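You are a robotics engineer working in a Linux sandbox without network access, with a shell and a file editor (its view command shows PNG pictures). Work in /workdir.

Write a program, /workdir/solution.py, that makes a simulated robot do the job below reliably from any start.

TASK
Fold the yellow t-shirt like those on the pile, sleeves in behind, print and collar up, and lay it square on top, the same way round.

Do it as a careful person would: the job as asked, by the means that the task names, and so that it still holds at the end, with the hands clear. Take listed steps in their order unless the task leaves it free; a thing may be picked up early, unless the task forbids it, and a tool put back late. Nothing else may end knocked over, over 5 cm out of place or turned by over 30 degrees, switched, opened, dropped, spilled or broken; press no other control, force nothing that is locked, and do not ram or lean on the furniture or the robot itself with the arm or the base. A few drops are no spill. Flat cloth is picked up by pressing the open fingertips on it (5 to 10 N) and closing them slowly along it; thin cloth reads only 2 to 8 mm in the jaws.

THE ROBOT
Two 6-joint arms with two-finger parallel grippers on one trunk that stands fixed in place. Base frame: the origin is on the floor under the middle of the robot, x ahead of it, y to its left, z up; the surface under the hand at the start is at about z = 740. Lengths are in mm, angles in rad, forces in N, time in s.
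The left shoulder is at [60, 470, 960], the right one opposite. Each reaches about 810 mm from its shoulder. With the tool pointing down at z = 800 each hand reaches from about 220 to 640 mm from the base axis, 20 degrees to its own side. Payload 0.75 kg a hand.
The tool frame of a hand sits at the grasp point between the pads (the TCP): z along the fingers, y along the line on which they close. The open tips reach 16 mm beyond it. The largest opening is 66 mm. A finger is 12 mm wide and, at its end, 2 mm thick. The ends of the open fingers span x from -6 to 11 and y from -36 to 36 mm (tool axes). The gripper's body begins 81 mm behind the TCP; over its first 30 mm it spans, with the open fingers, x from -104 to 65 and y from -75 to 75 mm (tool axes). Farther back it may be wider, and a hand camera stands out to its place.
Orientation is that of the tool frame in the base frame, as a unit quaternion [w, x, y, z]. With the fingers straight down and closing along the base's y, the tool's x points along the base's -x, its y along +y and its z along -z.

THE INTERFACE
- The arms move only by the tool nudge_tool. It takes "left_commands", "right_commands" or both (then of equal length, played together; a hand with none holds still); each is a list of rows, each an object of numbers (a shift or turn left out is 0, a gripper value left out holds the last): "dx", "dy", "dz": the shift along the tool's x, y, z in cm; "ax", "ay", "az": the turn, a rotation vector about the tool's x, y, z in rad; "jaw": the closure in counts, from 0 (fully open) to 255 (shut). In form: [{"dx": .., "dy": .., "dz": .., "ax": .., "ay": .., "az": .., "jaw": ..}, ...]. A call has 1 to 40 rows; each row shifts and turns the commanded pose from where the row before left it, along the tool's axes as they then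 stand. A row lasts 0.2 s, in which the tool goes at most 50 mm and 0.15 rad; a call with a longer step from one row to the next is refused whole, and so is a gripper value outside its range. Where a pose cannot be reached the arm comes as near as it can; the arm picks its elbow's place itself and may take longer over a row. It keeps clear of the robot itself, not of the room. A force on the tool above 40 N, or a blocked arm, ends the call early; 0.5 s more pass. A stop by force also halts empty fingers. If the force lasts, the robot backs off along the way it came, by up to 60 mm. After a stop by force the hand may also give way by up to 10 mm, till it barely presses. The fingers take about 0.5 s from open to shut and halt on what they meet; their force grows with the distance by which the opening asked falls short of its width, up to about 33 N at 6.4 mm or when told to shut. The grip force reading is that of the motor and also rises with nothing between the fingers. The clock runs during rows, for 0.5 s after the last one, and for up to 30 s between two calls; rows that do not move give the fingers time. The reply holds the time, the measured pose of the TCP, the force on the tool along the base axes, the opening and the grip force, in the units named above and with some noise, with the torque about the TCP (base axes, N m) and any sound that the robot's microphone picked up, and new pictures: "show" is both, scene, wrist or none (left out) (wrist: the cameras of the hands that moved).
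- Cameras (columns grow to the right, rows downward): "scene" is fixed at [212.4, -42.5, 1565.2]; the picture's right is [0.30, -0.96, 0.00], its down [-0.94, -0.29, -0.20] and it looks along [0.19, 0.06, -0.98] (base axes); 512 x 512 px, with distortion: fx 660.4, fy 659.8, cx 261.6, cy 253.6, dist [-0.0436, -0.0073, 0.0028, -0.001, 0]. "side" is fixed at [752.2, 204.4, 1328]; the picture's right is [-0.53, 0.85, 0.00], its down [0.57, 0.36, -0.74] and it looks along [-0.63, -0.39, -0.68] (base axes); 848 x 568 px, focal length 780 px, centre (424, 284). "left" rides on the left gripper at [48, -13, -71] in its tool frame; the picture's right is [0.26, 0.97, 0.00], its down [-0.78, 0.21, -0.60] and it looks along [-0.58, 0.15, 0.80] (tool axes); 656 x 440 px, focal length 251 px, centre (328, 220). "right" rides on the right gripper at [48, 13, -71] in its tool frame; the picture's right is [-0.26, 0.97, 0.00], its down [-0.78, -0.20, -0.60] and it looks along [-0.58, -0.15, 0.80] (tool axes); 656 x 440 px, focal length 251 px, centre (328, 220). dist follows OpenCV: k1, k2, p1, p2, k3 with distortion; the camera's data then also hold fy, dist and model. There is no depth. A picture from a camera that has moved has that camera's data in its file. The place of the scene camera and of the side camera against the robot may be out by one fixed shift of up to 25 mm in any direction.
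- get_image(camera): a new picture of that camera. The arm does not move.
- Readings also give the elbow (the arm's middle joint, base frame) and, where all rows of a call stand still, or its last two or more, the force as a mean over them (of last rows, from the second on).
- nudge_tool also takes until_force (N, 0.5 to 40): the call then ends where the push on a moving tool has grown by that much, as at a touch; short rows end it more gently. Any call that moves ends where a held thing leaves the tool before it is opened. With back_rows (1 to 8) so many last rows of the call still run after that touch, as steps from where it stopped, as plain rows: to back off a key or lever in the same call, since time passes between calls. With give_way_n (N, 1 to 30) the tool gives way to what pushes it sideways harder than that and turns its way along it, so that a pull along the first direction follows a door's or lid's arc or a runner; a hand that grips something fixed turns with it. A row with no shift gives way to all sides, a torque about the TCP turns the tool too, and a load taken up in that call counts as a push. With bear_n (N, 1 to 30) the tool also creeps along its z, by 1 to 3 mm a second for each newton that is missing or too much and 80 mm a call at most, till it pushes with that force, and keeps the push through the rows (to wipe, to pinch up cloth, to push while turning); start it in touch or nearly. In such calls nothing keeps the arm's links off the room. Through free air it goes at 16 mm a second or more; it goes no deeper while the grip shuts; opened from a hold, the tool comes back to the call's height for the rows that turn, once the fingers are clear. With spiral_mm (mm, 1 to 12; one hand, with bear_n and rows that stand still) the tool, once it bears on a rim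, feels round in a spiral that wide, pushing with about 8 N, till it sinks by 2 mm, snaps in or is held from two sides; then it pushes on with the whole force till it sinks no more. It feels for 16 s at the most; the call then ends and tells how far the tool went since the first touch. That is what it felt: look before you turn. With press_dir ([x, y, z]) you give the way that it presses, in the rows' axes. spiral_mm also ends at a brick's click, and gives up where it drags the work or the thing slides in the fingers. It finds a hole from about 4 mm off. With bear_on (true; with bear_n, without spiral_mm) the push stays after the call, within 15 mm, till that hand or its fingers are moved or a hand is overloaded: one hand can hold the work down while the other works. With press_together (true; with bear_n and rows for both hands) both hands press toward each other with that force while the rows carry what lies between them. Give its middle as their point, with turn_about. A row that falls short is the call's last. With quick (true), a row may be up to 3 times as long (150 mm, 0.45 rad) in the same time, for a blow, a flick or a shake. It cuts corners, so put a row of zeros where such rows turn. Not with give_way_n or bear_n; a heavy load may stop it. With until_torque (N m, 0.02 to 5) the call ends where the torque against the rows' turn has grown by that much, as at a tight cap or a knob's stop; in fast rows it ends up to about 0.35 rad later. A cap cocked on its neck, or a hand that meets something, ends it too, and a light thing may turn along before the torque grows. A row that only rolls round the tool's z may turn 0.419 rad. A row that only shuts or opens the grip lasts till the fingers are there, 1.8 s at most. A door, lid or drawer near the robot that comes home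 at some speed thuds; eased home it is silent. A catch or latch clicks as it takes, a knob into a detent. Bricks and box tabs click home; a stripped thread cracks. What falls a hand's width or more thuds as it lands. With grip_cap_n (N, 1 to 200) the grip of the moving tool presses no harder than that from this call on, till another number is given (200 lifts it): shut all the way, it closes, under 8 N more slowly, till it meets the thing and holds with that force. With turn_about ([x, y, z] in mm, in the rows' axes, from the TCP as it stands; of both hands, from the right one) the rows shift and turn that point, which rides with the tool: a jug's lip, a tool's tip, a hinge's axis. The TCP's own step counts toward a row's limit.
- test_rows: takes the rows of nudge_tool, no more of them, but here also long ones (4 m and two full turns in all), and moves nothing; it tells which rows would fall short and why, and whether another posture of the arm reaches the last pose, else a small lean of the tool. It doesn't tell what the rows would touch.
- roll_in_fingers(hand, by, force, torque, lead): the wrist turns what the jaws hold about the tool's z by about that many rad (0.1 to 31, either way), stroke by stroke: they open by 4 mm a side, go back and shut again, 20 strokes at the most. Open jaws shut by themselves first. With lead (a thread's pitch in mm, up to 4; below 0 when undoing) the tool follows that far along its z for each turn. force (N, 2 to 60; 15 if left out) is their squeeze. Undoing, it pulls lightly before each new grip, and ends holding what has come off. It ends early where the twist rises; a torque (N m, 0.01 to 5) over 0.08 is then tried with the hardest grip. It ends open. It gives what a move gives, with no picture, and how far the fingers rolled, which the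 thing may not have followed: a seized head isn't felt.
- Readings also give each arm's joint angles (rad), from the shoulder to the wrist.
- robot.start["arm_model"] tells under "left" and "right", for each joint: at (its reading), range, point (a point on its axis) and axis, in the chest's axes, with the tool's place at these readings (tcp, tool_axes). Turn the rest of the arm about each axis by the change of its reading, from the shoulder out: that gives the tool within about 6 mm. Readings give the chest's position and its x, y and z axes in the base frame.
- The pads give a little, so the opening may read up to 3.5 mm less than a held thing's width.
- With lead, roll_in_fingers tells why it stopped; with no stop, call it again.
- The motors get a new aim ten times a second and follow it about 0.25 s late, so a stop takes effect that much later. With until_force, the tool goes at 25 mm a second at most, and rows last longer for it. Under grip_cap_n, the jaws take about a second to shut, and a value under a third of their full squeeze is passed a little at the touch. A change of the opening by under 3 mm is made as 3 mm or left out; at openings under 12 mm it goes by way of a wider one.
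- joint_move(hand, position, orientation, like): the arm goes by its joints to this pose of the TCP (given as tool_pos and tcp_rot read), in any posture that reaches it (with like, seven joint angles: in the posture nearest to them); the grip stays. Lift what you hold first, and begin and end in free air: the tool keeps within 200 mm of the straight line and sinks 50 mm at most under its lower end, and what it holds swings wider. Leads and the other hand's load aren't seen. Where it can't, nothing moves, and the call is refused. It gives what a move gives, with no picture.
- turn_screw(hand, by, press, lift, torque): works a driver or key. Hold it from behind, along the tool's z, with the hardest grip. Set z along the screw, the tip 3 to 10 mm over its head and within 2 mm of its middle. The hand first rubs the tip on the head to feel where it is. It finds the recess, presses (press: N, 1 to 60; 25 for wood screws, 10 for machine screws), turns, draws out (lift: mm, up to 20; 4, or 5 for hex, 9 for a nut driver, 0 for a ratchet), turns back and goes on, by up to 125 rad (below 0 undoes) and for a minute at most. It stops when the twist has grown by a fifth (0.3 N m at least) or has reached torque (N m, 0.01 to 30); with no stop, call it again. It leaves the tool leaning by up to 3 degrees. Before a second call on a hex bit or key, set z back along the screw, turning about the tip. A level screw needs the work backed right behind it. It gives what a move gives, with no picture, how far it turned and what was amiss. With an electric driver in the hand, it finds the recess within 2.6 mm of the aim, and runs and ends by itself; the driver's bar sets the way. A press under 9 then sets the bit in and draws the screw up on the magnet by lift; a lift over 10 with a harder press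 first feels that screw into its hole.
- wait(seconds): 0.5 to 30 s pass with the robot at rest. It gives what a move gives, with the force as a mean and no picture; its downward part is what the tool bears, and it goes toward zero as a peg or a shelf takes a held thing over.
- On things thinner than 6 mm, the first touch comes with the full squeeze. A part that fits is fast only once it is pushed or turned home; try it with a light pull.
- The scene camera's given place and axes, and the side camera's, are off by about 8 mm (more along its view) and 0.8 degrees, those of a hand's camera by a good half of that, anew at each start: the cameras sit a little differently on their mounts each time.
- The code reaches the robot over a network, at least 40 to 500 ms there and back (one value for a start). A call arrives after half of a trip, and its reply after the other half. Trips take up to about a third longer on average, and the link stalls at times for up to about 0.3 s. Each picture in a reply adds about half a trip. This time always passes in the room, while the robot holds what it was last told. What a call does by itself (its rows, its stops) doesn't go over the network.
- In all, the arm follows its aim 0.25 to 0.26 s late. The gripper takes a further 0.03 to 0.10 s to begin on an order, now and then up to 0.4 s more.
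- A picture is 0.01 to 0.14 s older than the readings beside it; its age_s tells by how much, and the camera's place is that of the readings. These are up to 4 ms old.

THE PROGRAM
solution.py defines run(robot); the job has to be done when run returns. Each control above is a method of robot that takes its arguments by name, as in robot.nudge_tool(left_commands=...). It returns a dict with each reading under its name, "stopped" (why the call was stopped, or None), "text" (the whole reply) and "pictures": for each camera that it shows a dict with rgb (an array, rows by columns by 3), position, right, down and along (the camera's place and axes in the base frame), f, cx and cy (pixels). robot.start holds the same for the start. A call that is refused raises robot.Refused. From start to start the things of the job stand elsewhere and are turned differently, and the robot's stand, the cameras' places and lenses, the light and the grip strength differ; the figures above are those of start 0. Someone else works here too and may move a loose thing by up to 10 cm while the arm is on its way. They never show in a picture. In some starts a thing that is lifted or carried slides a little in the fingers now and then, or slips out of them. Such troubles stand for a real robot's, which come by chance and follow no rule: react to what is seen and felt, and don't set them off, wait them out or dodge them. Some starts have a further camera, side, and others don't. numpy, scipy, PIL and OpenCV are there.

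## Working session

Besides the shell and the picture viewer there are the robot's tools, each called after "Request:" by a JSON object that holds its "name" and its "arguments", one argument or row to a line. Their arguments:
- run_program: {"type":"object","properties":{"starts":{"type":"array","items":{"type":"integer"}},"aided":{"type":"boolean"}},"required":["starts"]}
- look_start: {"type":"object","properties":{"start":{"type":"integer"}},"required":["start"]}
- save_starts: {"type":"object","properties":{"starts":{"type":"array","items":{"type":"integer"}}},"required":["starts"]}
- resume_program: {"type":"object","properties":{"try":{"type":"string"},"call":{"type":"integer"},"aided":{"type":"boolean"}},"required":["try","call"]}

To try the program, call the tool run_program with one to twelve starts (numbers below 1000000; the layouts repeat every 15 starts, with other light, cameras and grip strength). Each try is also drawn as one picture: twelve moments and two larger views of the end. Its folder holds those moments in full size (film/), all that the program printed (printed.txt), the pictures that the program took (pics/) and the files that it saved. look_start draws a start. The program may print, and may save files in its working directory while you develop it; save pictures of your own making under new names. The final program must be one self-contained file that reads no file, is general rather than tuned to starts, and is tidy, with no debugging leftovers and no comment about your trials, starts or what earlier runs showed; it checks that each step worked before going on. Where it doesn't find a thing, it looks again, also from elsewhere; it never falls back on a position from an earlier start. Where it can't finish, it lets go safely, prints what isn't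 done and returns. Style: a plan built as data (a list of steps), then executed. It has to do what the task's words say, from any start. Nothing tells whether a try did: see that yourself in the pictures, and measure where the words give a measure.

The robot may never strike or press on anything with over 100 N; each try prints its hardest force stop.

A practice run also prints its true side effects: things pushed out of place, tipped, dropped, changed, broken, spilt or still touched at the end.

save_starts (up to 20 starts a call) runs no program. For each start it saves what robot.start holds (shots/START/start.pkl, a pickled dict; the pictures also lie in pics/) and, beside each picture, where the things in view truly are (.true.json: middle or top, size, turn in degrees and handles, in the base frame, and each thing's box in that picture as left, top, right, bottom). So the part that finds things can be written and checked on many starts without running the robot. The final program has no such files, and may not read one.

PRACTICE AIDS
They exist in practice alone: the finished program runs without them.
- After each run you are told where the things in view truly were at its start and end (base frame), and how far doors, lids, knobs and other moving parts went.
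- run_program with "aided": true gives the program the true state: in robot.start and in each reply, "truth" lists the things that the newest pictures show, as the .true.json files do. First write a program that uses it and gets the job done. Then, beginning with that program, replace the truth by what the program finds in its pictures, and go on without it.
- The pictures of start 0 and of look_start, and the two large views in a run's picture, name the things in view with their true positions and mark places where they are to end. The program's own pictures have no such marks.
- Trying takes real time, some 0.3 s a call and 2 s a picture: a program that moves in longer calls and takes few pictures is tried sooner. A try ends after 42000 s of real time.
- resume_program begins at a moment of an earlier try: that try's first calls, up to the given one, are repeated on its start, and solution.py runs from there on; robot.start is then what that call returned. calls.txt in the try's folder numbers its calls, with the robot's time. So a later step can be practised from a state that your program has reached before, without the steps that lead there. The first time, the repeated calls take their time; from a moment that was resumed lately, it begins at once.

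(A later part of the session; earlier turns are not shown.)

```bash
cd /workdir; cat dev/e12.py; cat dev/harness.py; cat dev/sheet.py
```

```text
KEYS='pos twist h hsweep fout scoop fdip ltilt d f fsweep'.split()
VAR={0:(.8,65,10,12,8,0,10,20,40,25,25),1:(.85,65,10,12,8,14,10,20,40,25,30),2:(.8,40,10,12,6,26,10,20,40,25,35),3:(.85,40,14,0,8,14,10,45,40,25,30),
     4:(.8,65,14,0,8,14,10,0,40,25,30),5:(.8,20,10,12,6,26,16,45,40,25,35),6:(.85,65,10,20,8,14,16,20,55,35,30),8:(.8,65,6,20,8,14,10,20,25,10,30),
     9:(.9,65,10,12,8,0,16,45,55,35,25),10:(.8,65,10,12,6,26,10,0,55,35,35),11:(.8,40,14,12,8,14,6,30,40,35,30),14:(.85,20,10,12,6,26,6,30,30,20,35)}
for k in VAR: VAR[k]+=(0,30,32,66)
KEYS+='sweep tilt hopen fopen'.split()
def arc(start,way,span,rise,tilt,twist=0,n=18):
    out=[]
    for t in np.arange(1,n+1)/n:
        c=np.cos(np.pi*t); p=shifted(start,way*span*(1-c)/2,(.425*span)*(.6*np.sin(np.pi*t)+.4*(1-abs(c)))+t*rise,-t*(start[4:]+tilt*unit(heading(way)+twist/2))); p[3]+=twist*(1-c)/2; out.append(p)
    return out+out[-1:]
def grab(b,tag,polygon,F,make,top=CLOTH,least=1.2,sideways=True):
    todo=list(make(F)); used={}
    for attempt in range(2):
        G=make(F); b.travel({h:b.grip_pose(h,G[h],815) for h in todo},clear=815); grips={}
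        for h in todo:
            view=b.view(h); m=Map([view],G[h].edge,170,z=top,step=1.0); g=F.local(G[h].edge)
            L,ok=m.fit(polygon,F,g,lambda uv:np.linalg.norm(uv-g,axis=1)<(100 if sideways else 60))
            log(tag,h,'local',L.world(g)-F.world(g),round(L.yaw-F.yaw,1),round(ok,2))
            if not sideways: L=Frame(F.world((F.local(L.origin)[0],0)),F.yaw)
            grips[h]=make(L)[h]; grips[h]=grips[h]._replace(outside=grips[h].outside-5*attempt)
            show(b,f'{tag}h_{h}',[view],G[h].edge,130,[L.world(polygon)],m=m,z=top)
        b.touched=lambda g:None; b.released=lambda g:snap(b,tag+'3',*g)
        b.pinch(grips,top); snap(b,tag+'1',*grips); used.update(grips)
        todo=[h for h in todo if b.arms[h].opening<least]
        if not todo: break
        print(tag,'missed',todo)
        if attempt==0: b.hold(todo,[30]); b.shift(todo,z=50)
    return used
def side_fold(b,F,sg,v,tag):
    m=np.array([1,sg]); cin=heading(CUFF_HIGH-CUFF_LOW)-90
    used=grab(b,tag,SHIRT,F,lambda F:{'left':Grip(F.world((CUFF_LOW+v['pos']*(CUFF_HIGH-CUFF_LOW))*m),F.yaw+sg*cin,10,28,5,-90),'right':Grip(F.world((HEM_CORNER+(19,0))*m),F.yaw-sg*90,9,28,5,90)})
    way=unit(F.yaw-sg*90); g=used['left']; D=F.local(g.edge+18*unit(g.inward))[1]*sg-92
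    paths={'left':arc(b.actual('left'),way,2*D-21,v['h']+(10 if sg<0 else 0),v['tilt'],-sg*v['twist']),'right':arc(b.actual('right'),way,135+3*sg,v['h'],v['tilt'])}
    ways={'left':unit(heading(way)-sg*v['twist']/2),'right':way}
    try: b.follow({h:b.arms[h].eased_path(p+[shifted(p[-1],ways[h]*v['sweep'])])[:-1] for h,p in paths.items()})
    except Stopped: pass
    snap(b,tag+'2',*HANDS); b.let_go(ways,v['sweep'])
def locate(b,F,tag,where=None):
    c=F.world(MIDDLE); views=b.look(c); m=Map(views,c,340); G,ok=m.fit(SHIRT,F,MIDDLE,where)
    log(tag,'frame',G.world(MIDDLE),round(G.yaw,1),round(ok,2)); show(b,tag,views,c,330,[G.world(SHIRT)],m=m); dump(b,tag,views,frame=(G.origin,G.yaw)); tlog(b,tag,G)
    return G
def measure(b,B,tag):
    c=B.middle(); views=b.look(c); m=Map(views,c,300,z=745); G=m.box(B._replace(frame=m.search(B.polygon(),B.middle_uv(),B.frame.yaw+np.arange(-15,16,3)))) or B
    log(tag,'box',G.frame.origin,round(G.frame.yaw,1),np.array(G[1:])); show(b,tag,views,c,260,[G.frame.world(G.polygon())],m=m,z=748); dump(b,tag,views,box=(G.frame.origin,G.frame.yaw,*G[1:])); tlog(b,tag,G.frame)
    return G
def half_fold(b,S,v):
    w=(S.width-S.flare)/2-20
    grab(b,'H',S.polygon(),S.frame,lambda F:{h:Grip(F.world((0,SIDE[h]*max(w,66))),F.yaw,10,v['hopen'],8,-90*SIDE[h],24) for h in HANDS},744)
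    way=unit(S.frame.yaw); paths={}; end=S.length-195
    for h in HANDS:
        a=b.actual(h); P=[(0,20),(0,45),(-5,70),(-20,95),(-40,118),(-55,132),(-67,140),(-45,150),(-15,157),(15,162),(45,165)]+[(70+(end-70)*np.sin(t),22+143*np.cos(t)*(.75+.25*np.cos(t))) for t in np.linspace(0,np.pi/2,11)]
        paths[h]=b.arms[h].eased_path([shifted(a,s*way,z,-way*8*min(k/3,1)) for k,(s,z) in enumerate(P+P[-1:]+[(end+v['hsweep'],22)])])[:-1]
    try:
        b.follow({h:p[:7] for h,p in paths.items()},piece=7); b.follow({h:p[7:] for h,p in paths.items()})
    except Stopped: pass
    snap(b,'H2',*HANDS); b.let_go({h:way for h in HANDS},v['hsweep'])
def stack(b,P,pile,top,v):
    R='right'; arm=b.arms[R]; b.travel({'left':pose((330,380),1000,-90)})
    grab(b,'F',P.polygon(),P.frame,lambda F:{R:Grip(F.world((0,0)),F.yaw,v['fout'],66,v['fdip'],-90,0,v['scoop'])},749,sideways=False)
    a=b.actual(R); bite=P.frame.local(a)[0]; log('bite',bite,arm.opening); L=P.length-bite; Z=top+L+25-a[2]; F=Frame(a[:2],P.frame.yaw)
    def along(p): return arm.eased(p,(p[3]+90,p[3]-90))
    W=[(0,0,10,0,10),(3,0,30,0,8),(10,-3,60,3,5),(18,-10,100,10,0),(22,-25,140,22,0),(22,-55,180,35,0),(20,-100,225,48,0),(15,-170,Z,65,0)]
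    path=[along(pose(F.world((s,t)),a[2]+z,a[3]+y,k*unit(F.yaw+y))) for s,t,z,y,k in W]
    b.follow({R:path[:-4]},piece=12,step=18); snap(b,'Flift','side',R); b.follow({R:path[-4:]},piece=12,step=20)
    snap(b,'Fup','side',R); yaw=a[3]+180+wrap(pile.frame.yaw-P.frame.yaw); way=unit(pile.frame.yaw)
    s1=(pile.length-P.length)/2+bite
    while np.linalg.norm(pile.frame.world((s1,0))-arm.shoulder[:2])<174: s1+=2
    room=lambda s:np.clip((np.linalg.norm(pile.frame.world((s,0))-arm.shoulder[:2])-176)/2,0,20+max(np.linalg.norm(pile.frame.world((s,0))-arm.shoulder[:2])-330,0)/4)
    def at(s,h):
        for t in np.arange(min(v['ltilt'],room(s)),-1,-1.5):
            p=along(pose(pile.frame.world((s,0)),top+h,yaw,t*way)); tcp,tool,pts,ax=arm.forward(arm.joints_for(p,np.array([0,.3,1.6,0,1.,-1.5]))); f=pts[4]-pts[2]
            if heading((np.linalg.norm(tool[:2,2]),tool[2,2]))<heading((f[:2]@unit(arm.outward(p)),f[2]))-14: break
        return p
    log('lay',s1,room(s1))
    d,f=v['d'],v['f']; pts=[(s1+L+d,L+25),(s1+L+d,L+5)]+list(np.linspace((s1+L+d-6,L-18),(s1+f,16),13))+[(s1+f*.66,13),(s1+f*.33,12),(s1,11)]; cut=7
    path=[at(*p) for p in pts]; log(np.array(path)[::2]); mid=pose((430,min(path[0][1],-260)),path[0][2],(b.aim(R)[3]+yaw)/2)
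    b.move({R:[mid,path[0],path[0]]},step=18); snap(b,'Fover','side',R)
    try:
        b.follow({R:path[1:cut]},step=25); snap(b,'Fedge','side',R); b.follow({R:path[cut:cut+4]},step=25); snap(b,'Fmid','side',R); b.follow({R:path[cut+4:]+path[-1:]},step=25)
    except Stopped: pass
    snap(b,'F2','side',R); b.let_go({R:-way},v['fsweep'] if np.linalg.norm(path[-1][:2]-arm.shoulder[:2])>225 else 0)
def spread(b,pile,top):
    R='right'
    for u in (175,120):
        p=pose(pile.frame.world((u,0)),top+14,pile.frame.yaw); b.travel({R:shifted(p,z=60)},opening=24); b.settle({R:shifted(p,z=12)},24); b.shift([R],z=-10,step=6)
        b.hold([R],[24]*3,bear_n=2); b.hold([R],[30,36,42,48,54,60,66,66],bear_n=2); snap(b,f'S{u}',R); b.shift([R],z=55,step=15)
PILE_LOOK=[(0,-120,1060,90,5),(0,-120,1060,90,22),(110,0,1020,-150,10),(50,60,1040,-60,4)]
def run(robot):
    v=dict(zip(KEYS,VAR[layout(robot)])); log(v); b=Body(Spy(robot))
    views=b.look(np.array([440,40.])); F=Map(views,(450,40),460,step=4).search(SHIRT,MIDDLE,range(0,360,4)); c=F.world(MIDDLE)
    views+=b.look(c,LOOK_ROUND); F,ok=calibrate(views,b.arms,b.mounts,F)
    log('cal',F.world(MIDDLE),F.yaw,ok); tlog(b,'cal',F)
    views=b.look(np.array([400,-400.]),[(-100,0,1060,0,t) for t in (0,17,34)],['right']); pc=Map(views,(420,-420),300,800).print_middle()
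    views+=b.look(pc,PILE_LOOK,['right']); pile,top=top_of_pile([w for w in views if w.name=='right'],pc); log('pile',pile.middle(),pile.frame.yaw,pile[1:],top)
    dump(b,'pile',[],box=(pile.frame.origin,pile.frame.yaw,*pile[1:]),top=top)
    F=locate(b,F,'start'); T=Frame.placing(MIDDLE,(510,max(100,pile.middle()[1]+415)),90); spots={'right':np.array([30,-100.]),'left':np.array([355,155.])}; C=np.array([210,-45.]); d=spots['left']-spots['right']
    d=d/np.linalg.norm(d); al,be=np.linalg.solve(np.c_[d@F.axes,d@T.axes],T.world(C)-F.world(C)); mid=T.world(C-np.clip(be,-60,0)*d)
    b.slide([F,Frame.placing(C,mid,F.yaw),Frame.placing(C,mid,90),T],C,spots)
    F=locate(b,T,'turned')
    side_fold(b,F,1,v,'A'); F=locate(b,F,'foldA',lambda uv:uv[:,1]<30)
    T=Frame.placing(MIDDLE,(326,150),90); b.slide([F,T],MIDDLE,{'right':np.array([50,60.]),'left':np.array([400,55.])},746)
    F=locate(b,T,'slid',lambda uv:uv[:,1]<30)
    side_fold(b,F,-1,v,'B'); S=measure(b,Box(F,448,185,0),'foldB')
    T=Frame((284,5),1); b.slide([S.frame,T],MIDDLE,{'right':np.array([40,-50.]),'left':np.array([365,65.])},748)
    S=measure(b,S._replace(frame=T),'back'); half_fold(b,S,v)
    P=measure(b,Box(Frame(S.frame.world((88,0)),S.frame.yaw),225,S.width,0),'half'); stack(b,P,pile,top+4,v)
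    views=pano(b,'end',pile,top); dump(b,'end',views,box=(pile.frame.origin,pile.frame.yaw,*pile[1:]),top=top); tlog(b,'end',pile.frame); snap(b,'last','side')
    spread(b,pile,top+4); views=pano(b,'end2',pile,top); dump(b,'end2',views,box=(pile.frame.origin,pile.frame.yaw,*pile[1:]),top=top); tlog(b,'end2',pile.frame); snap(b,'last2','side')
# ======== dev harness
import pickle, time, traceback
np.set_printoptions(precision=1,suppress=True,linewidth=220)
LOG=open('log.txt','w')
def log(*a): print(*a,file=LOG,flush=True)
LAYOUT={(450,47):0,(427,-38):1,(441,-34):2,(462,154):3,(470,106):4,(414,-38):5,(427,-68):6,(436,70):7,(439,106):8,(429,23):9,(447,139):10,(459,93):11,(437,91):12,(431,71):13,(462,153):14}
def layout(robot):
    c=np.array(robot.start['truth'][0]['centre'][:2]); return LAYOUT[min(LAYOUT,key=lambda k:np.linalg.norm(c-k))]
class Spy:
    def __init__(s,robot): s.r=robot; s.start=robot.start; s.Refused=robot.Refused; s.calls=0; s.truth=robot.start.get('truth'); s.last=robot.start; s.n=0
    def __getattr__(s,k):
        def f(**kw):
            s.calls+=1; r=getattr(s.r,k)(**kw)
            if r.get('truth'): s.truth=r['truth']
            if k!='get_image': s.last=r
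            return r
        return f
_play=Body.play
def play(self,paths,openings=None,**o):
    who=[f.name for f in traceback.extract_stack()[-5:-1] if f.name not in('<dictcomp>','run')]
    try: _play(self,paths,openings,**o)
    except Trouble as e: log('   !!',e); print('!!',who[-3:],str(e)[:90]); raise
    finally:
        l=self.robot.last
        if 'travel' not in who or max(np.abs(self.actual(h)-self.aim(h))[:3].max() for h in paths)>14 and who[-1]=='hold':
            log(f"#{self.robot.calls} t={l['time_s']:.0f} w={time.time()%10000:.0f}",'>'.join(who[-3:]),' | '.join(f"{h[0]} {self.actual(h)} e{(self.actual(h)-self.aim(h))[:3]} Fz{l[h+'_wrist_force'][2]} o{l[h+'_opening']}" for h in paths))
Body.play=play
def save(b,tag,rgb):
    b.robot.n+=1; cv2.imwrite(f's{b.robot.n:02d}_{tag}.jpg',rgb[:,:,::-1],[1,92])
def snap(b,tag,*cams):
    for c in cams:
        if c in b.mounts: save(b,tag+'_'+c,b.view(c).rgb)
def mosaic(views,centre,r,z=CLOTH,step=1.0):
    t=np.arange(r,-r,-step); Y,X=np.meshgrid(centre[1]+t,centre[0]+t); P=np.dstack([X,Y,np.full_like(X,z)]); best=np.zeros(X.shape); out=np.zeros(X.shape+(3,),np.uint8)
    for v in views:
        px=v.pixels(P).astype(np.float32); ok=cv2.remap((1-v.hidden).astype(np.float32),px,None,1)>.99; d=v.placed()[0]-P
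        w=ok*(d[...,2]/np.linalg.norm(d,axis=-1))*(2 if v.name=='scene' else 1); k=w>best; out[k]=cv2.remap(v.rgb,px,None,1)[k]; best=np.maximum(best,w)
    return out
def show(b,tag,views,centre,r=330,polys=(),z=CLOTH,m=None):
    im=mosaic(views,centre,r,z); f=lambda xy:np.round(np.c_[centre[1]+r-xy[:,1],centre[0]+r-xy[:,0]]).astype(np.int32)
    for p in polys: cv2.polylines(im,[f(np.array(p))],True,(0,255,255),1)
    if m is not None:
        for x,y in f(m.edge())[::2]: cv2.circle(im,(int(x),int(y)),0,(255,0,0),-1)
    save(b,tag,im)
def dump(b,tag,views,**extra):
    vs=[]
    for v in views:
        d=dict(v.__dict__); d['rgb']=cv2.imencode('.jpg',v.rgb,[1,95])[1]; d['hidden']=cv2.imencode('.png',v.hidden)[1]; d['arm']=None; del d['yellow'],d['purple']; vs.append(d)
    pickle.dump(dict(views=vs,arms={h:dict(a.__dict__) for h,a in b.arms.items()},mounts=b.mounts,calls=b.robot.calls,truth=b.robot.truth,**extra),open(tag+'.pkl','wb'))
def tlog(b,tag,F=None):
    t=[t for t in b.robot.truth or [] if t['name']=='yellow t-shirt']
    if t:
        t=t[0]; P=np.array(t['own_corners']+[t['neck']]) if 'own_corners' in t else None
        log('TRUTH',tag,'calls',b.robot.calls,{k:v for k,v in t.items() if k not in('name','own_corners','corners','neck')},None if P is None else (np.c_[F.local(P),P[:,2]] if F else P).round().tolist())
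def pano(b,tag,pile,top,h=300):
    R='right'; arm=b.arms[R]; c=pile.middle(); vs=[]
    for t in (-18,-2,14,30):
        p=pose((0,0),0,90,t*unit(90)); p[:3]=np.r_[c,top+h]-axes_of(p)@np.array([48,13,-71-TIP]); b.travel({R:arm.eased(p)}); vs.append(b.view(R))
    show(b,tag,vs,c,180,[pile.frame.world(pile.polygon())],z=top+12); return vs
"""sheet.py run 'tag:crop,...' starts -> rows=tags, cols=starts"""
import sys,glob,cv2,numpy as np
def get(run,s,tag,w,crop=None):
    f=sorted(glob.glob(f'/workdir/runs/{run}_start{s}/s*_{tag}.jpg'))
    im=cv2.imread(f[-1]) if f else None
    if im is None: return None
    if crop: H,W=im.shape[:2]; im=im[int(crop[1]*H):int(crop[3]*H),int(crop[0]*W):int(crop[2]*W)]
    im=cv2.resize(im,(w,int(w*im.shape[0]/im.shape[1])),interpolation=cv2.INTER_AREA); cv2.putText(im,f'{s}:{tag}',(3,13),0,.45,(255,255,255),1); return im
CROP={'foldA':(.1,.05,.9,.75),'foldB':(.03,.25,.97,.75),'back':(.25,.03,.75,.97),'half':(.24,.22,.76,.78),'turned':(.1,.05,.9,.95),'end':(.08,.08,.92,.92),'end2':(.08,.08,.92,.92)}
run,tags,n,w=sys.argv[1],sys.argv[2].split(','),int(sys.argv[3]),int(sys.argv[4]); starts=sys.argv[5:] or sorted((d.split('start')[-1] for d in glob.glob(f'/workdir/runs/{run}_start*')),key=int)
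rows=[]
for tag in tags:
    crop=CROP.get(tag)
    if ':' in tag: tag,*crop=tag.split(':'); crop=list(map(float,crop))
    ims=[get(run,s,tag,w,crop) for s in starts]; ok=[i for i in ims if i is not None]; h=max(i.shape[0] for i in ok)
    ims=[np.zeros((h,w,3),np.uint8) if i is None else np.pad(i,((0,h-i.shape[0]),(0,0),(0,0))) for i in ims]
    while len(ims)%n: ims.append(ims[0]*0)
    rows+=[np.hstack(ims[k:k+n]) for k in range(0,len(ims),n)]
cv2.imwrite('/workdir/tmp/m.png',np.vstack(rows))
```

```bash
cd /workdir; python3 dev/sheet.py 014 end 4 380; cp tmp/m.png tmp/m1.png; python3 dev/sheet.py 014 end2 4 380; cp tmp/m.png tmp/m2.png; python3 dev/sheet.py 014 half 4 380; cp tmp/m.png tmp/m3.png
```

```text
(no output)
```

View /workdir/tmp/m1.png

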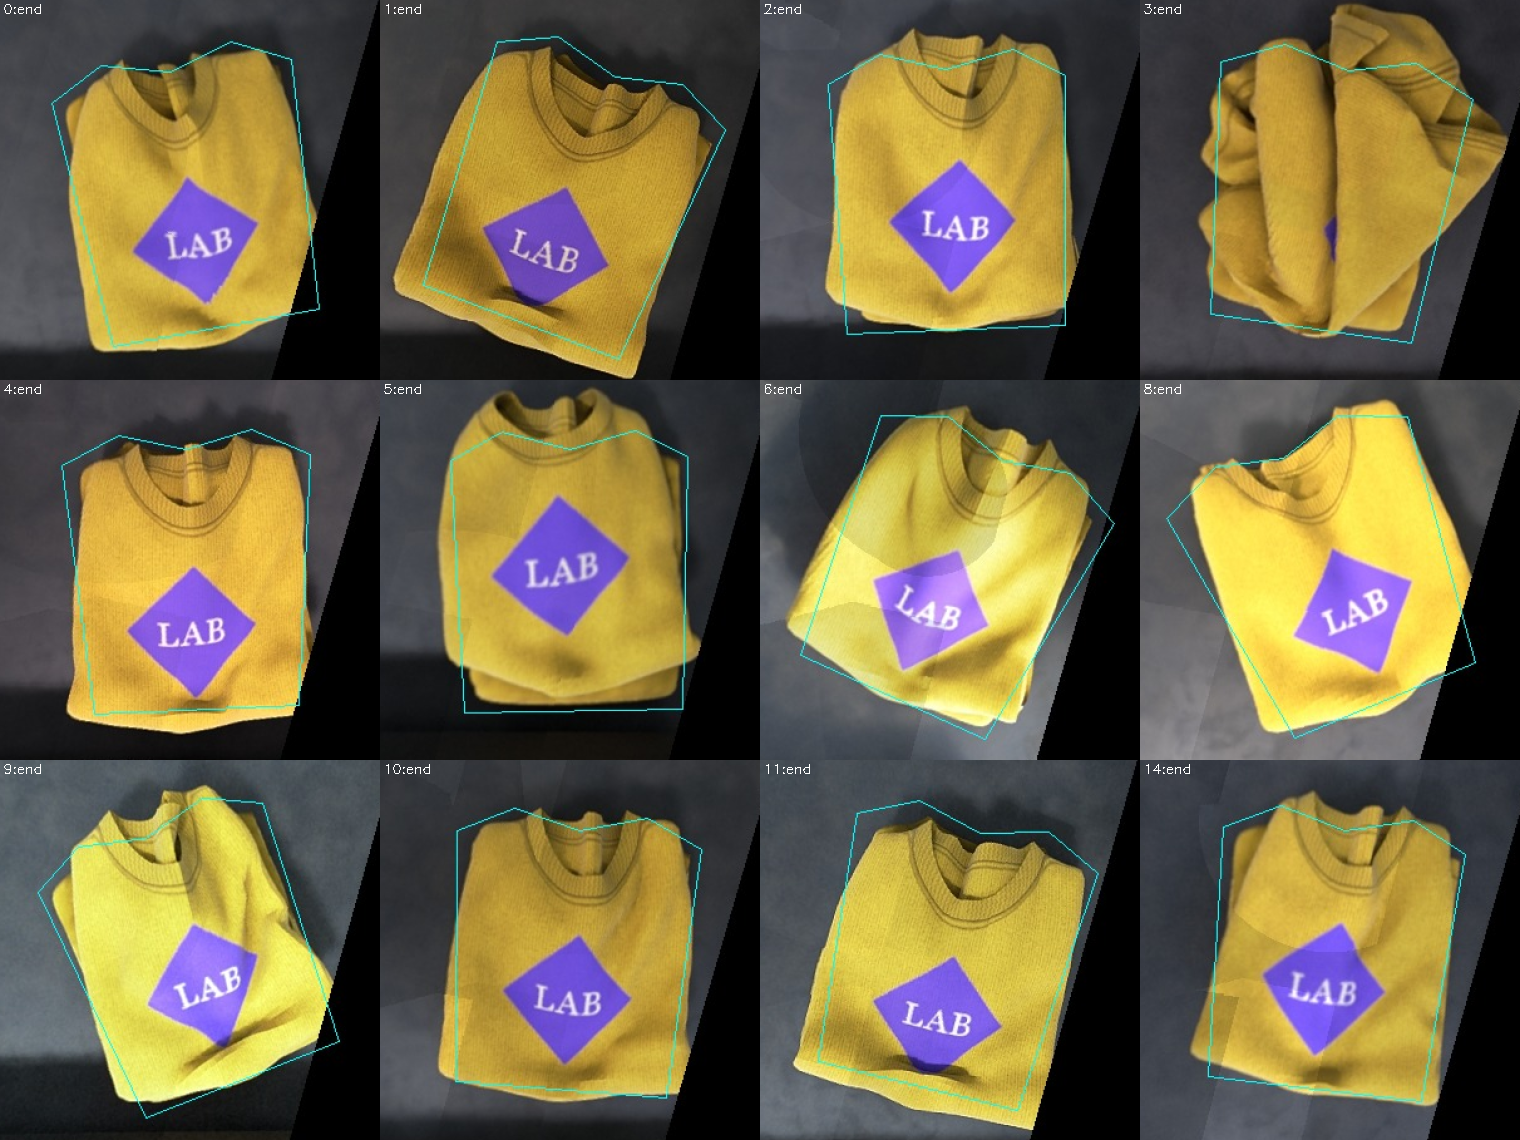

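View /workdir/tmp/m2.png

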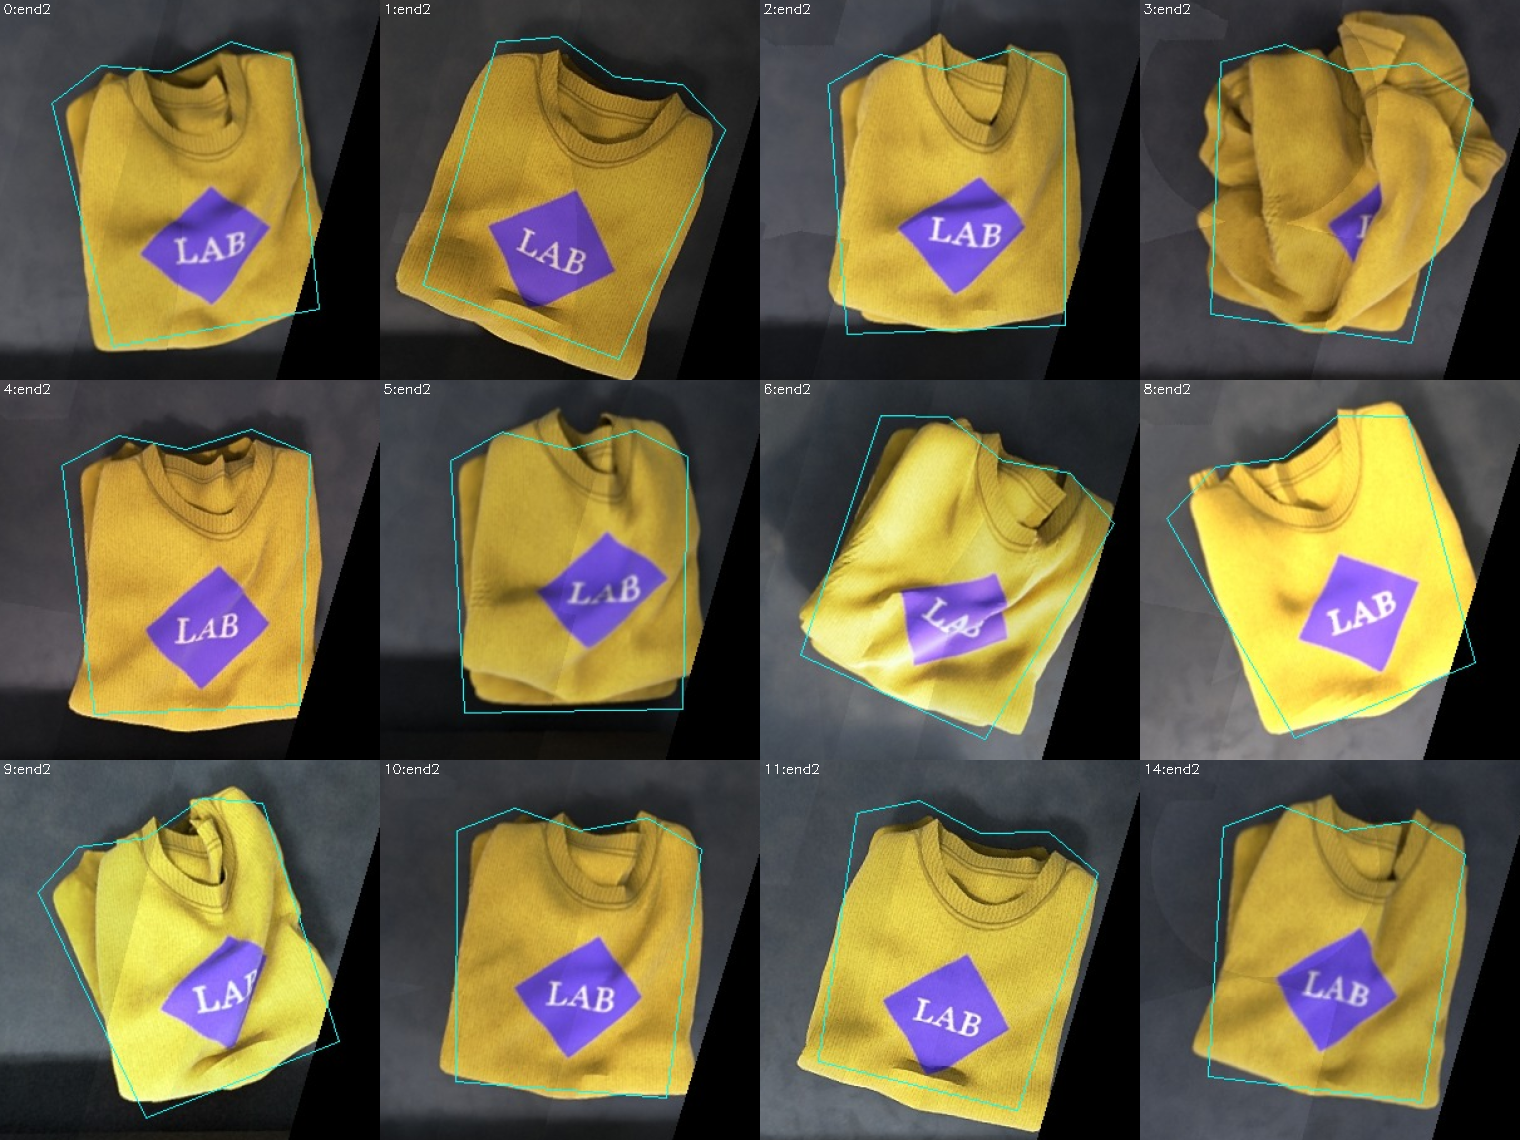

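View /workdir/tmp/m3.png

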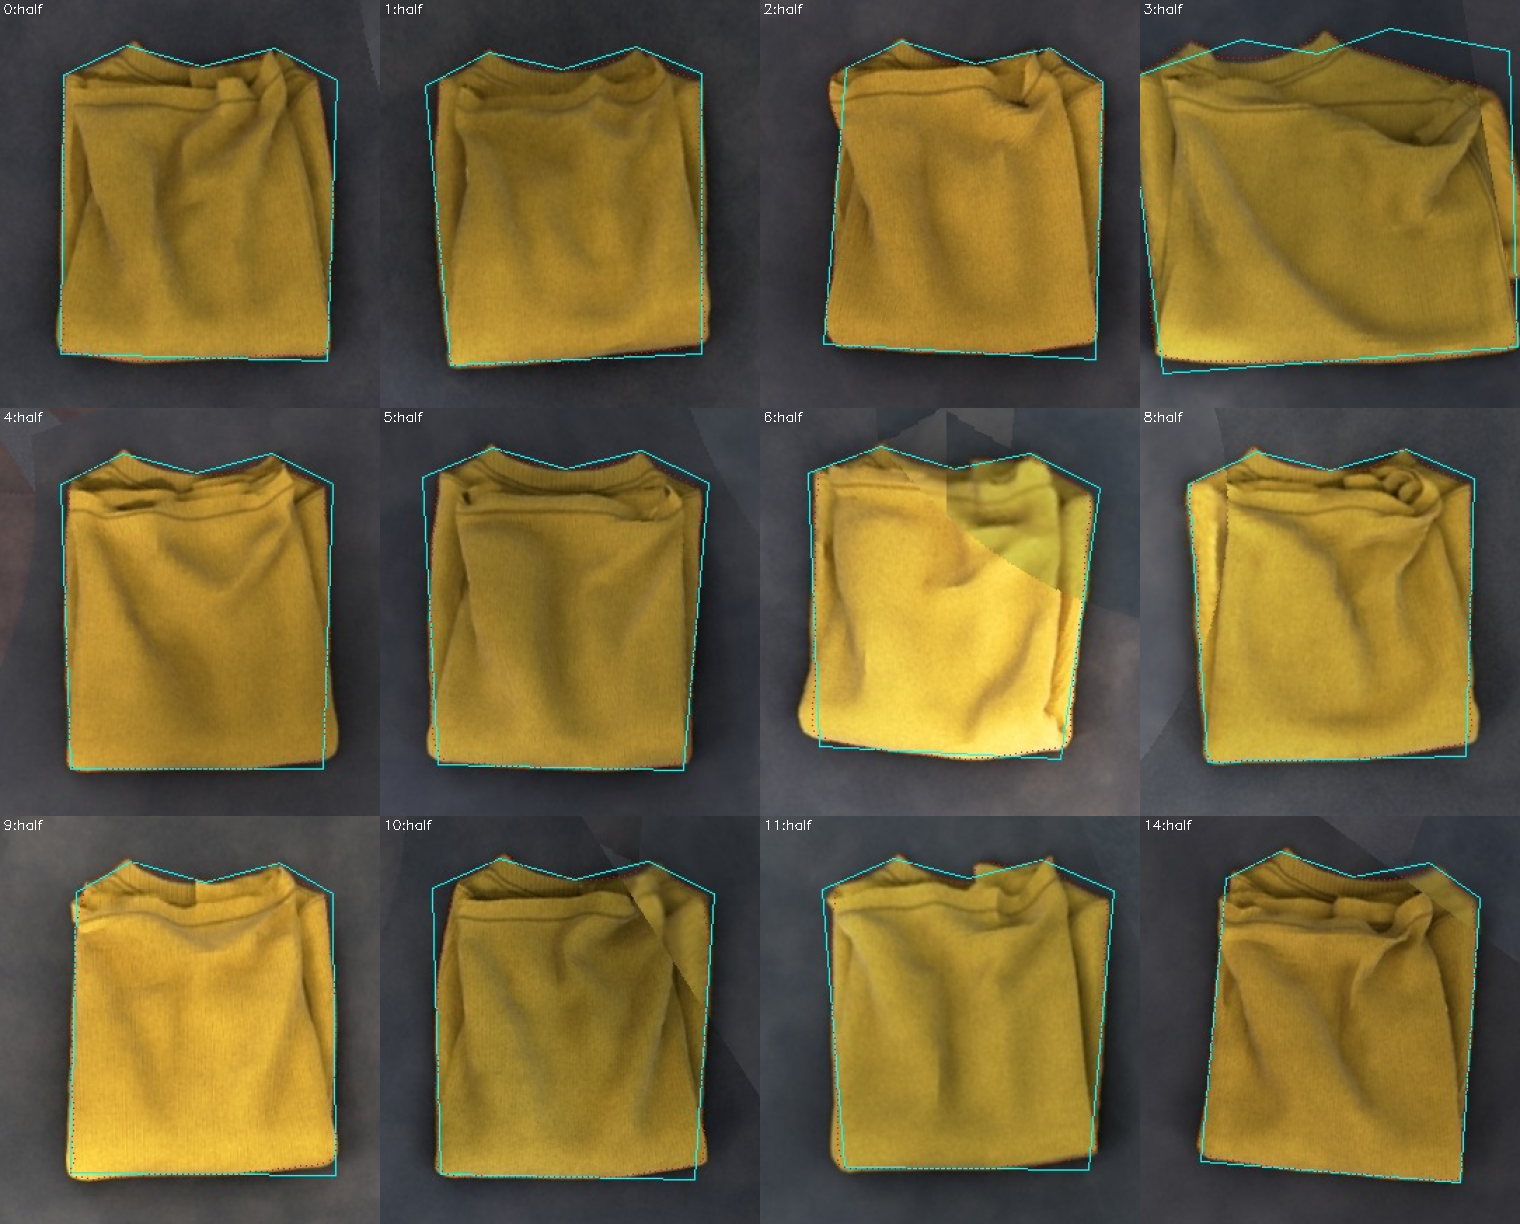

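```bash
cd /workdir; for s in 0 1 2 4 5 6 8 9 10 11 14; do echo "== $s"; grep -E "^bite|^lay|^half box|^pile|TRUTH end |^foldB box" runs/014_start$s/log.txt | cut -c1-420; done; ls runs/014_start0 | head -80; python3 dev/sheet.py 014 last_side 3 560
```

```text
== 0
pile [ 388.5 -439.9] 10.326087213941758 (np.float64(221.7251029548045), np.float64(180.44372431433013), np.float64(13.680795992165859)) 795
foldB box [344.  -75.9] 93.1 [444.9 193.9  32.2]
half box [368.3  14.7] -1.4 [221.8 192.4   2.4]
bite 32.668499945211295 6.3
lay 32.62404823468667 20.0
TRUTH end calls 281 {'centre': [378.0, -443.0, 818.0], 'top_z': 852.0, 'lies_open': 0.25} [[208.0, 30.0, 809.0], [199.0, -51.0, 808.0], [122.0, 40.0, 832.0], [121.0, -37.0, 822.0], [206.0, 3.0, 823.0]]
== 1
pile [ 378.9 -449.1] -20.844788323634933 (np.float64(223.21684159093982), np.float64(181.1816902445737), np.float64(14.212854871116635)) 795
foldB box [334.6 -74.9] 90.3 [444.2 189.8  26.8]
half box [366.2  20. ] 2.6 [221.4 188.3   8.5]
bite 35.200393201176055 7.3
lay 36.098302325395835 20.0
TRUTH end calls 278 {'centre': [349.0, -436.0, 816.0], 'top_z': 857.0, 'lies_open': 0.27} [[176.0, 27.0, 808.0], [172.0, -15.0, 812.0], [92.0, 46.0, 820.0], [101.0, -37.0, 815.0], [190.0, -3.0, 804.0]]
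== 2
pile [ 366.5 -486.1] 2.192160506560998 (np.float64(221.4465456924216), np.float64(182.1551930822), np.float64(7.672748178546929)) 795
foldB box [339.5 -76.3] 91.9 [444.6 189.2  20.2]
half box [367.    8.9] -3.1 [219.3 188.2  -5.6]
bite 50.309291934570666 7.8
lay 51.392017245756875 20.0
TRUTH end calls 274 {'centre': [366.0, -489.0, 818.0], 'top_z': 849.0, 'lies_open': 0.25} [[222.0, 11.0, 821.0], [207.0, -40.0, 811.0], [137.0, 38.0, 823.0], [134.0, -36.0, 818.0], [218.0, -22.0, 840.0]]
== 4
pile [ 353.3 -299.3] 2.57730962684882 (np.float64(221.69459177572034), np.float64(181.16380183706985), np.float64(18.02521192383634)) 795
foldB box [340.2 -75. ] 91.3 [444.6 187.4  13. ]
half box [364.1  13. ] -0.0 [224.7 186.5   7.1]
bite 41.55983256237838 7.6
lay 40.04688674660651 20.0
TRUTH end calls 272 {'centre': [330.0, -302.0, 816.0], 'top_z': 846.0, 'lies_open': 0.26} [[191.0, 14.0, 813.0], [184.0, -39.0, 819.0], [106.0, 44.0, 819.0], [105.0, -47.0, 812.0], [198.0, -1.0, 834.0]]
== 5
pile [ 320.1 -474.7] 0.8076378641028704 (np.float64(222.73656220243143), np.float64(181.74287600674054), np.float64(7.703002921553978)) 792
foldB box [339.5 -76.4] 90.5 [444.7 188.4  25.4]
half box [367.1  24.2] -1.1 [226.8 189.8  14.5]
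bite 50.37718688008128 4.7
lay 48.360851394623595 10.574318244735025
TRUTH end calls 277 {'centre': [332.0, -471.0, 820.0], 'top_z': 848.0, 'lies_open': 0.25} [[225.0, 37.0, 804.0], [204.0, -14.0, 819.0], [131.0, 44.0, 821.0], [142.0, -27.0, 825.0], [235.0, 2.0, 837.0]]
== 6
pile [ 434.4 -529.3] -24.76543928358696 (np.float64(221.77687982365953), np.float64(182.89905854174037), np.float64(21.71597458574633)) 795
foldB box [340.9 -77. ] 91.4 [446.4 192.   37.1]
half box [381.4  24. ] -2.9 [216.7 190.1  18.1]
bite 40.78219953935168 7.0
lay 43.33784885572865 20.0
TRUTH end calls 278 {'centre': [433.0, -522.0, 817.0], 'top_z': 851.0, 'lies_open': 0.25} [[222.0, 40.0, 816.0], [203.0, -27.0, 818.0], [135.0, 47.0, 819.0], [125.0, -26.0, 811.0], [213.0, 6.0, 851.0]]
== 8
pile [ 462.5 -329.4] 22.835385998395274 (np.float64(223.7256273302513), np.float64(182.4638564455913), np.float64(26.13559255446453)) 795
foldB box [332.3 -85.9] 90.1 [446.4 192.1  22.8]
half box [374.3   9.3] 1.1 [220.1 194.3   9.5]
bite 43.91614926503351 8.4
lay 45.74458118865802 27.60220541620407
TRUTH end calls 279 {'centre': [455.0, -338.0, 818.0], 'top_z': 842.0, 'lies_open': 0.27} [[223.0, 50.0, 813.0], [207.0, -52.0, 811.0], [117.0, 20.0, 832.0], [124.0, -46.0, 814.0], [208.0, -3.0, 804.0]]
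== 9
pile [ 346.3 -394.5] 21.603499102819114 (np.float64(221.26251325857757), np.float64(178.80785699424183), np.float64(13.09417937833335)) 795
foldB box [337.5 -77.5] 90.2 [444.4 189.3  21. ]
half box [366.2   5.7] -0.4 [222.3 186.4  -3.1]
bite 36.135438283828705 8.3
lay 35.59553057903506 20.0
TRUTH end calls 276 {'centre': [334.0, -403.0, 819.0], 'top_z': 858.0, 'lies_open': 0.24} [[195.0, 6.0, 819.0], [207.0, -53.0, 810.0], [107.0, 37.0, 823.0], [119.0, -34.0, 816.0], [203.0, -24.0, 843.0]]
== 10
pile [ 392.4 -292.3] -4.203307079496289 (np.float64(221.31265073645494), np.float64(181.61781632187086), np.float64(13.25689320432315)) 795
foldB box [343.3 -81.5] 93.6 [443.1 188.2  30.8]
half box [363.9  13.5] -1.1 [226.3 191.1   9.5]
bite 52.25765527601274 7.6
lay 49.74796333967497 20.0
TRUTH end calls 278 {'centre': [386.0, -293.0, 817.0], 'top_z': 845.0, 'lies_open': 0.26} [[202.0, 30.0, 812.0], [200.0, -23.0, 813.0], [131.0, 41.0, 833.0], [135.0, -43.0, 811.0], [216.0, -3.0, 837.0]]
== 11
pile [ 430.5 -393.4] -13.820848149693976 (np.float64(221.23503194327793), np.float64(180.56709962270102), np.float64(16.64821048452977)) 795
foldB box [339.4 -75.9] 91.2 [443.2 193.1  32.5]
half box [370.8   8.2] -0.4 [220.7 190.8  16.8]
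bite 41.126155558792725 9.3
lay 41.38434533304356 20.0
TRUTH end calls 279 {'centre': [395.0, -387.0, 817.0], 'top_z': 849.0, 'lies_open': 0.26} [[187.0, 21.0, 809.0], [173.0, -31.0, 819.0], [92.0, 42.0, 824.0], [95.0, -39.0, 820.0], [182.0, -3.0, 819.0]]
== 14
pile [ 458.8 -300.3] -6.760461321587753 (np.float64(221.09255342560542), np.float64(182.45159826651383), np.float64(11.35554546034975)) 795
foldB box [337.3 -74.7] 91.7 [444.6 184.8  16.2]
half box [370.7   9. ] -4.4 [225.2 183.5  -1.8]
bite 51.434852944005215 8.6
lay 49.35933861735366 32.899499779022946
TRUTH end calls 275 {'centre': [450.0, -302.0, 816.0], 'top_z': 841.0, 'lies_open': 0.26} [[209.0, 8.0, 810.0], [190.0, -31.0, 812.0], [119.0, 40.0, 818.0], [121.0, -44.0, 815.0], [219.0, -11.0, 829.0]]
back.pkl
calls.txt
end.pkl
end2.pkl
film
film.png
foldA.pkl
foldB.pkl
half.pkl
log.txt
pics
pile.pkl
printed.txt
s01_start.jpg
s02_turned.jpg
s03_Ah_left.jpg
s04_Ah_right.jpg
s05_A1_left.jpg
s06_A1_right.jpg
s07_A2_left.jpg
s08_A2_right.jpg
s09_A3_left.jpg
s10_A3_right.jpg
s11_foldA.jpg
s12_slid.jpg
s13_Bh_left.jpg
s14_Bh_right.jpg
s15_B1_left.jpg
s16_B1_right.jpg
s17_B2_left.jpg
s18_B2_right.jpg
s19_B3_left.jpg
s20_B3_right.jpg
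s21_foldB.jpg
s22_back.jpg
s23_Hh_left.jpg
s24_Hh_right.jpg
s25_H1_left.jpg
s26_H1_right.jpg
s27_H2_left.jpg
s28_H2_right.jpg
s29_H3_left.jpg
s30_H3_right.jpg
s31_half.jpg
s32_Fh_right.jpg
s33_F1_right.jpg
s34_Flift_side.jpg
s35_Flift_right.jpg
s36_Fup_side.jpg
s37_Fup_right.jpg
s38_Fover_side.jpg
s39_Fover_right.jpg
s40_Fedge_side.jpg
s41_Fedge_right.jpg
s42_Fmid_side.jpg
s43_Fmid_right.jpg
s44_F2_side.jpg
s45_F2_right.jpg
s46_F3_right.jpg
s47_end.jpg
s48_last_side.jpg
s49_S175_right.jpg
s50_S120_right.jpg
s51_end2.jpg
s52_last2_side.jpg
slid.pkl
solution.py
start.pkl
turned.pkl
```

View /workdir/tmp/m.png

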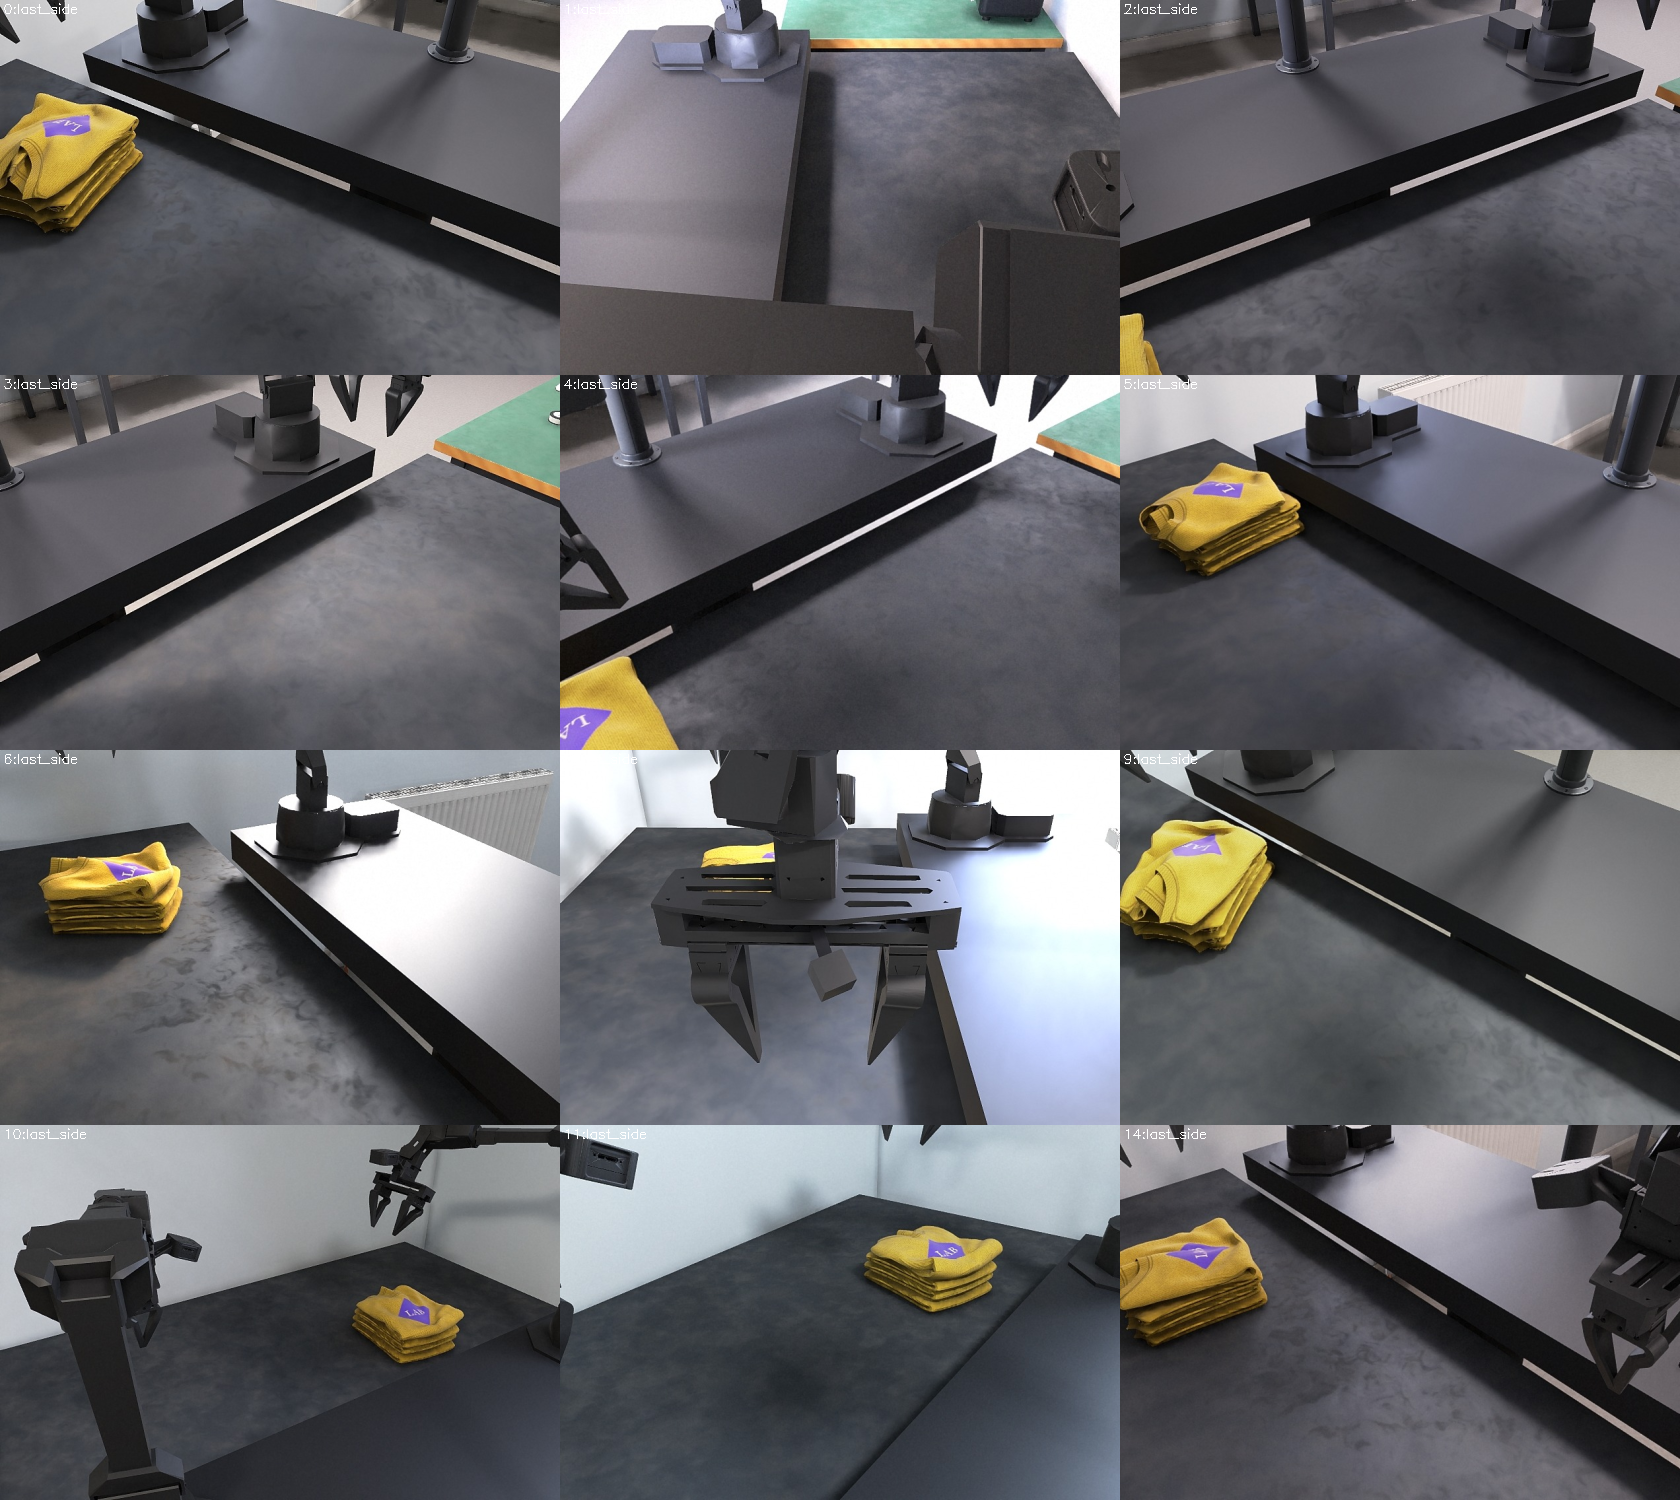

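```bash
cd /workdir; for s in 0 1 2 4 5 6 8 9 10 11 14; do echo -n "== $s: "; grep -E "TRUTH" runs/014_start$s/log.txt | sed -E "s/TRUTH ([a-zA-Z0-9]+) .*'top_z': ([0-9]+)\.0, 'lies_open': ([0-9.]+).*/\1:\2(\3)/" | tr '\n' ' '; echo; done; python3 dev/sheet.py 014 Flift_side,Fup_side,Fover_side,Fedge_side,Fmid_side,F2_side 4 420 0 6 10 11
```

```text
== 0: cal:749(1.0) start:749(1.0) turned:747(1.0) foldA:766(0.8) slid:761(0.8) foldB:776(0.54) back:771(0.53) half:787(0.28) end:852(0.25) end2:842(0.25) 
== 1: cal:748(1.0) start:748(1.0) turned:747(1.0) foldA:773(0.78) slid:773(0.77) foldB:770(0.54) back:769(0.53) half:783(0.27) end:857(0.27) end2:856(0.28) 
== 2: cal:749(1.0) start:749(1.0) turned:748(1.0) foldA:767(0.79) slid:767(0.79) foldB:769(0.52) back:769(0.52) half:783(0.27) end:849(0.25) end2:841(0.25) 
== 4: cal:750(1.0) start:750(1.0) turned:750(1.0) foldA:769(0.78) slid:763(0.79) foldB:771(0.54) back:771(0.52) half:782(0.27) end:846(0.26) end2:839(0.26) 
== 5: cal:748(1.0) start:748(1.0) turned:747(1.0) foldA:772(0.77) slid:767(0.77) foldB:768(0.53) back:767(0.52) half:784(0.28) end:848(0.25) end2:847(0.23) 
== 6: cal:748(1.0) start:748(1.0) turned:747(1.0) foldA:763(0.77) slid:762(0.78) foldB:763(0.55) back:764(0.53) half:783(0.27) end:851(0.25) end2:849(0.25) 
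== 8: cal:749(1.0) start:749(1.0) turned:748(1.0) foldA:762(0.78) slid:762(0.79) foldB:762(0.55) back:763(0.54) half:779(0.27) end:842(0.27) end2:840(0.27) 
== 9: cal:749(1.0) start:749(1.0) turned:749(1.0) foldA:770(0.78) slid:769(0.77) foldB:774(0.54) back:773(0.51) half:781(0.27) end:858(0.24) end2:848(0.23) 
== 10: cal:748(1.0) start:748(1.0) turned:748(1.0) foldA:772(0.79) slid:769(0.79) foldB:768(0.54) back:767(0.53) half:783(0.29) end:845(0.26) end2:838(0.26) 
== 11: cal:748(1.0) start:748(1.0) turned:747(1.0) foldA:766(0.79) slid:763(0.79) foldB:769(0.54) back:765(0.53) half:779(0.27) end:849(0.26) end2:849(0.26) 
== 14: cal:748(1.0) start:748(1.0) turned:747(1.0) foldA:766(0.79) slid:761(0.79) foldB:774(0.52) back:777(0.5) half:789(0.27) end:841(0.26) end2:839(0.26) 
```

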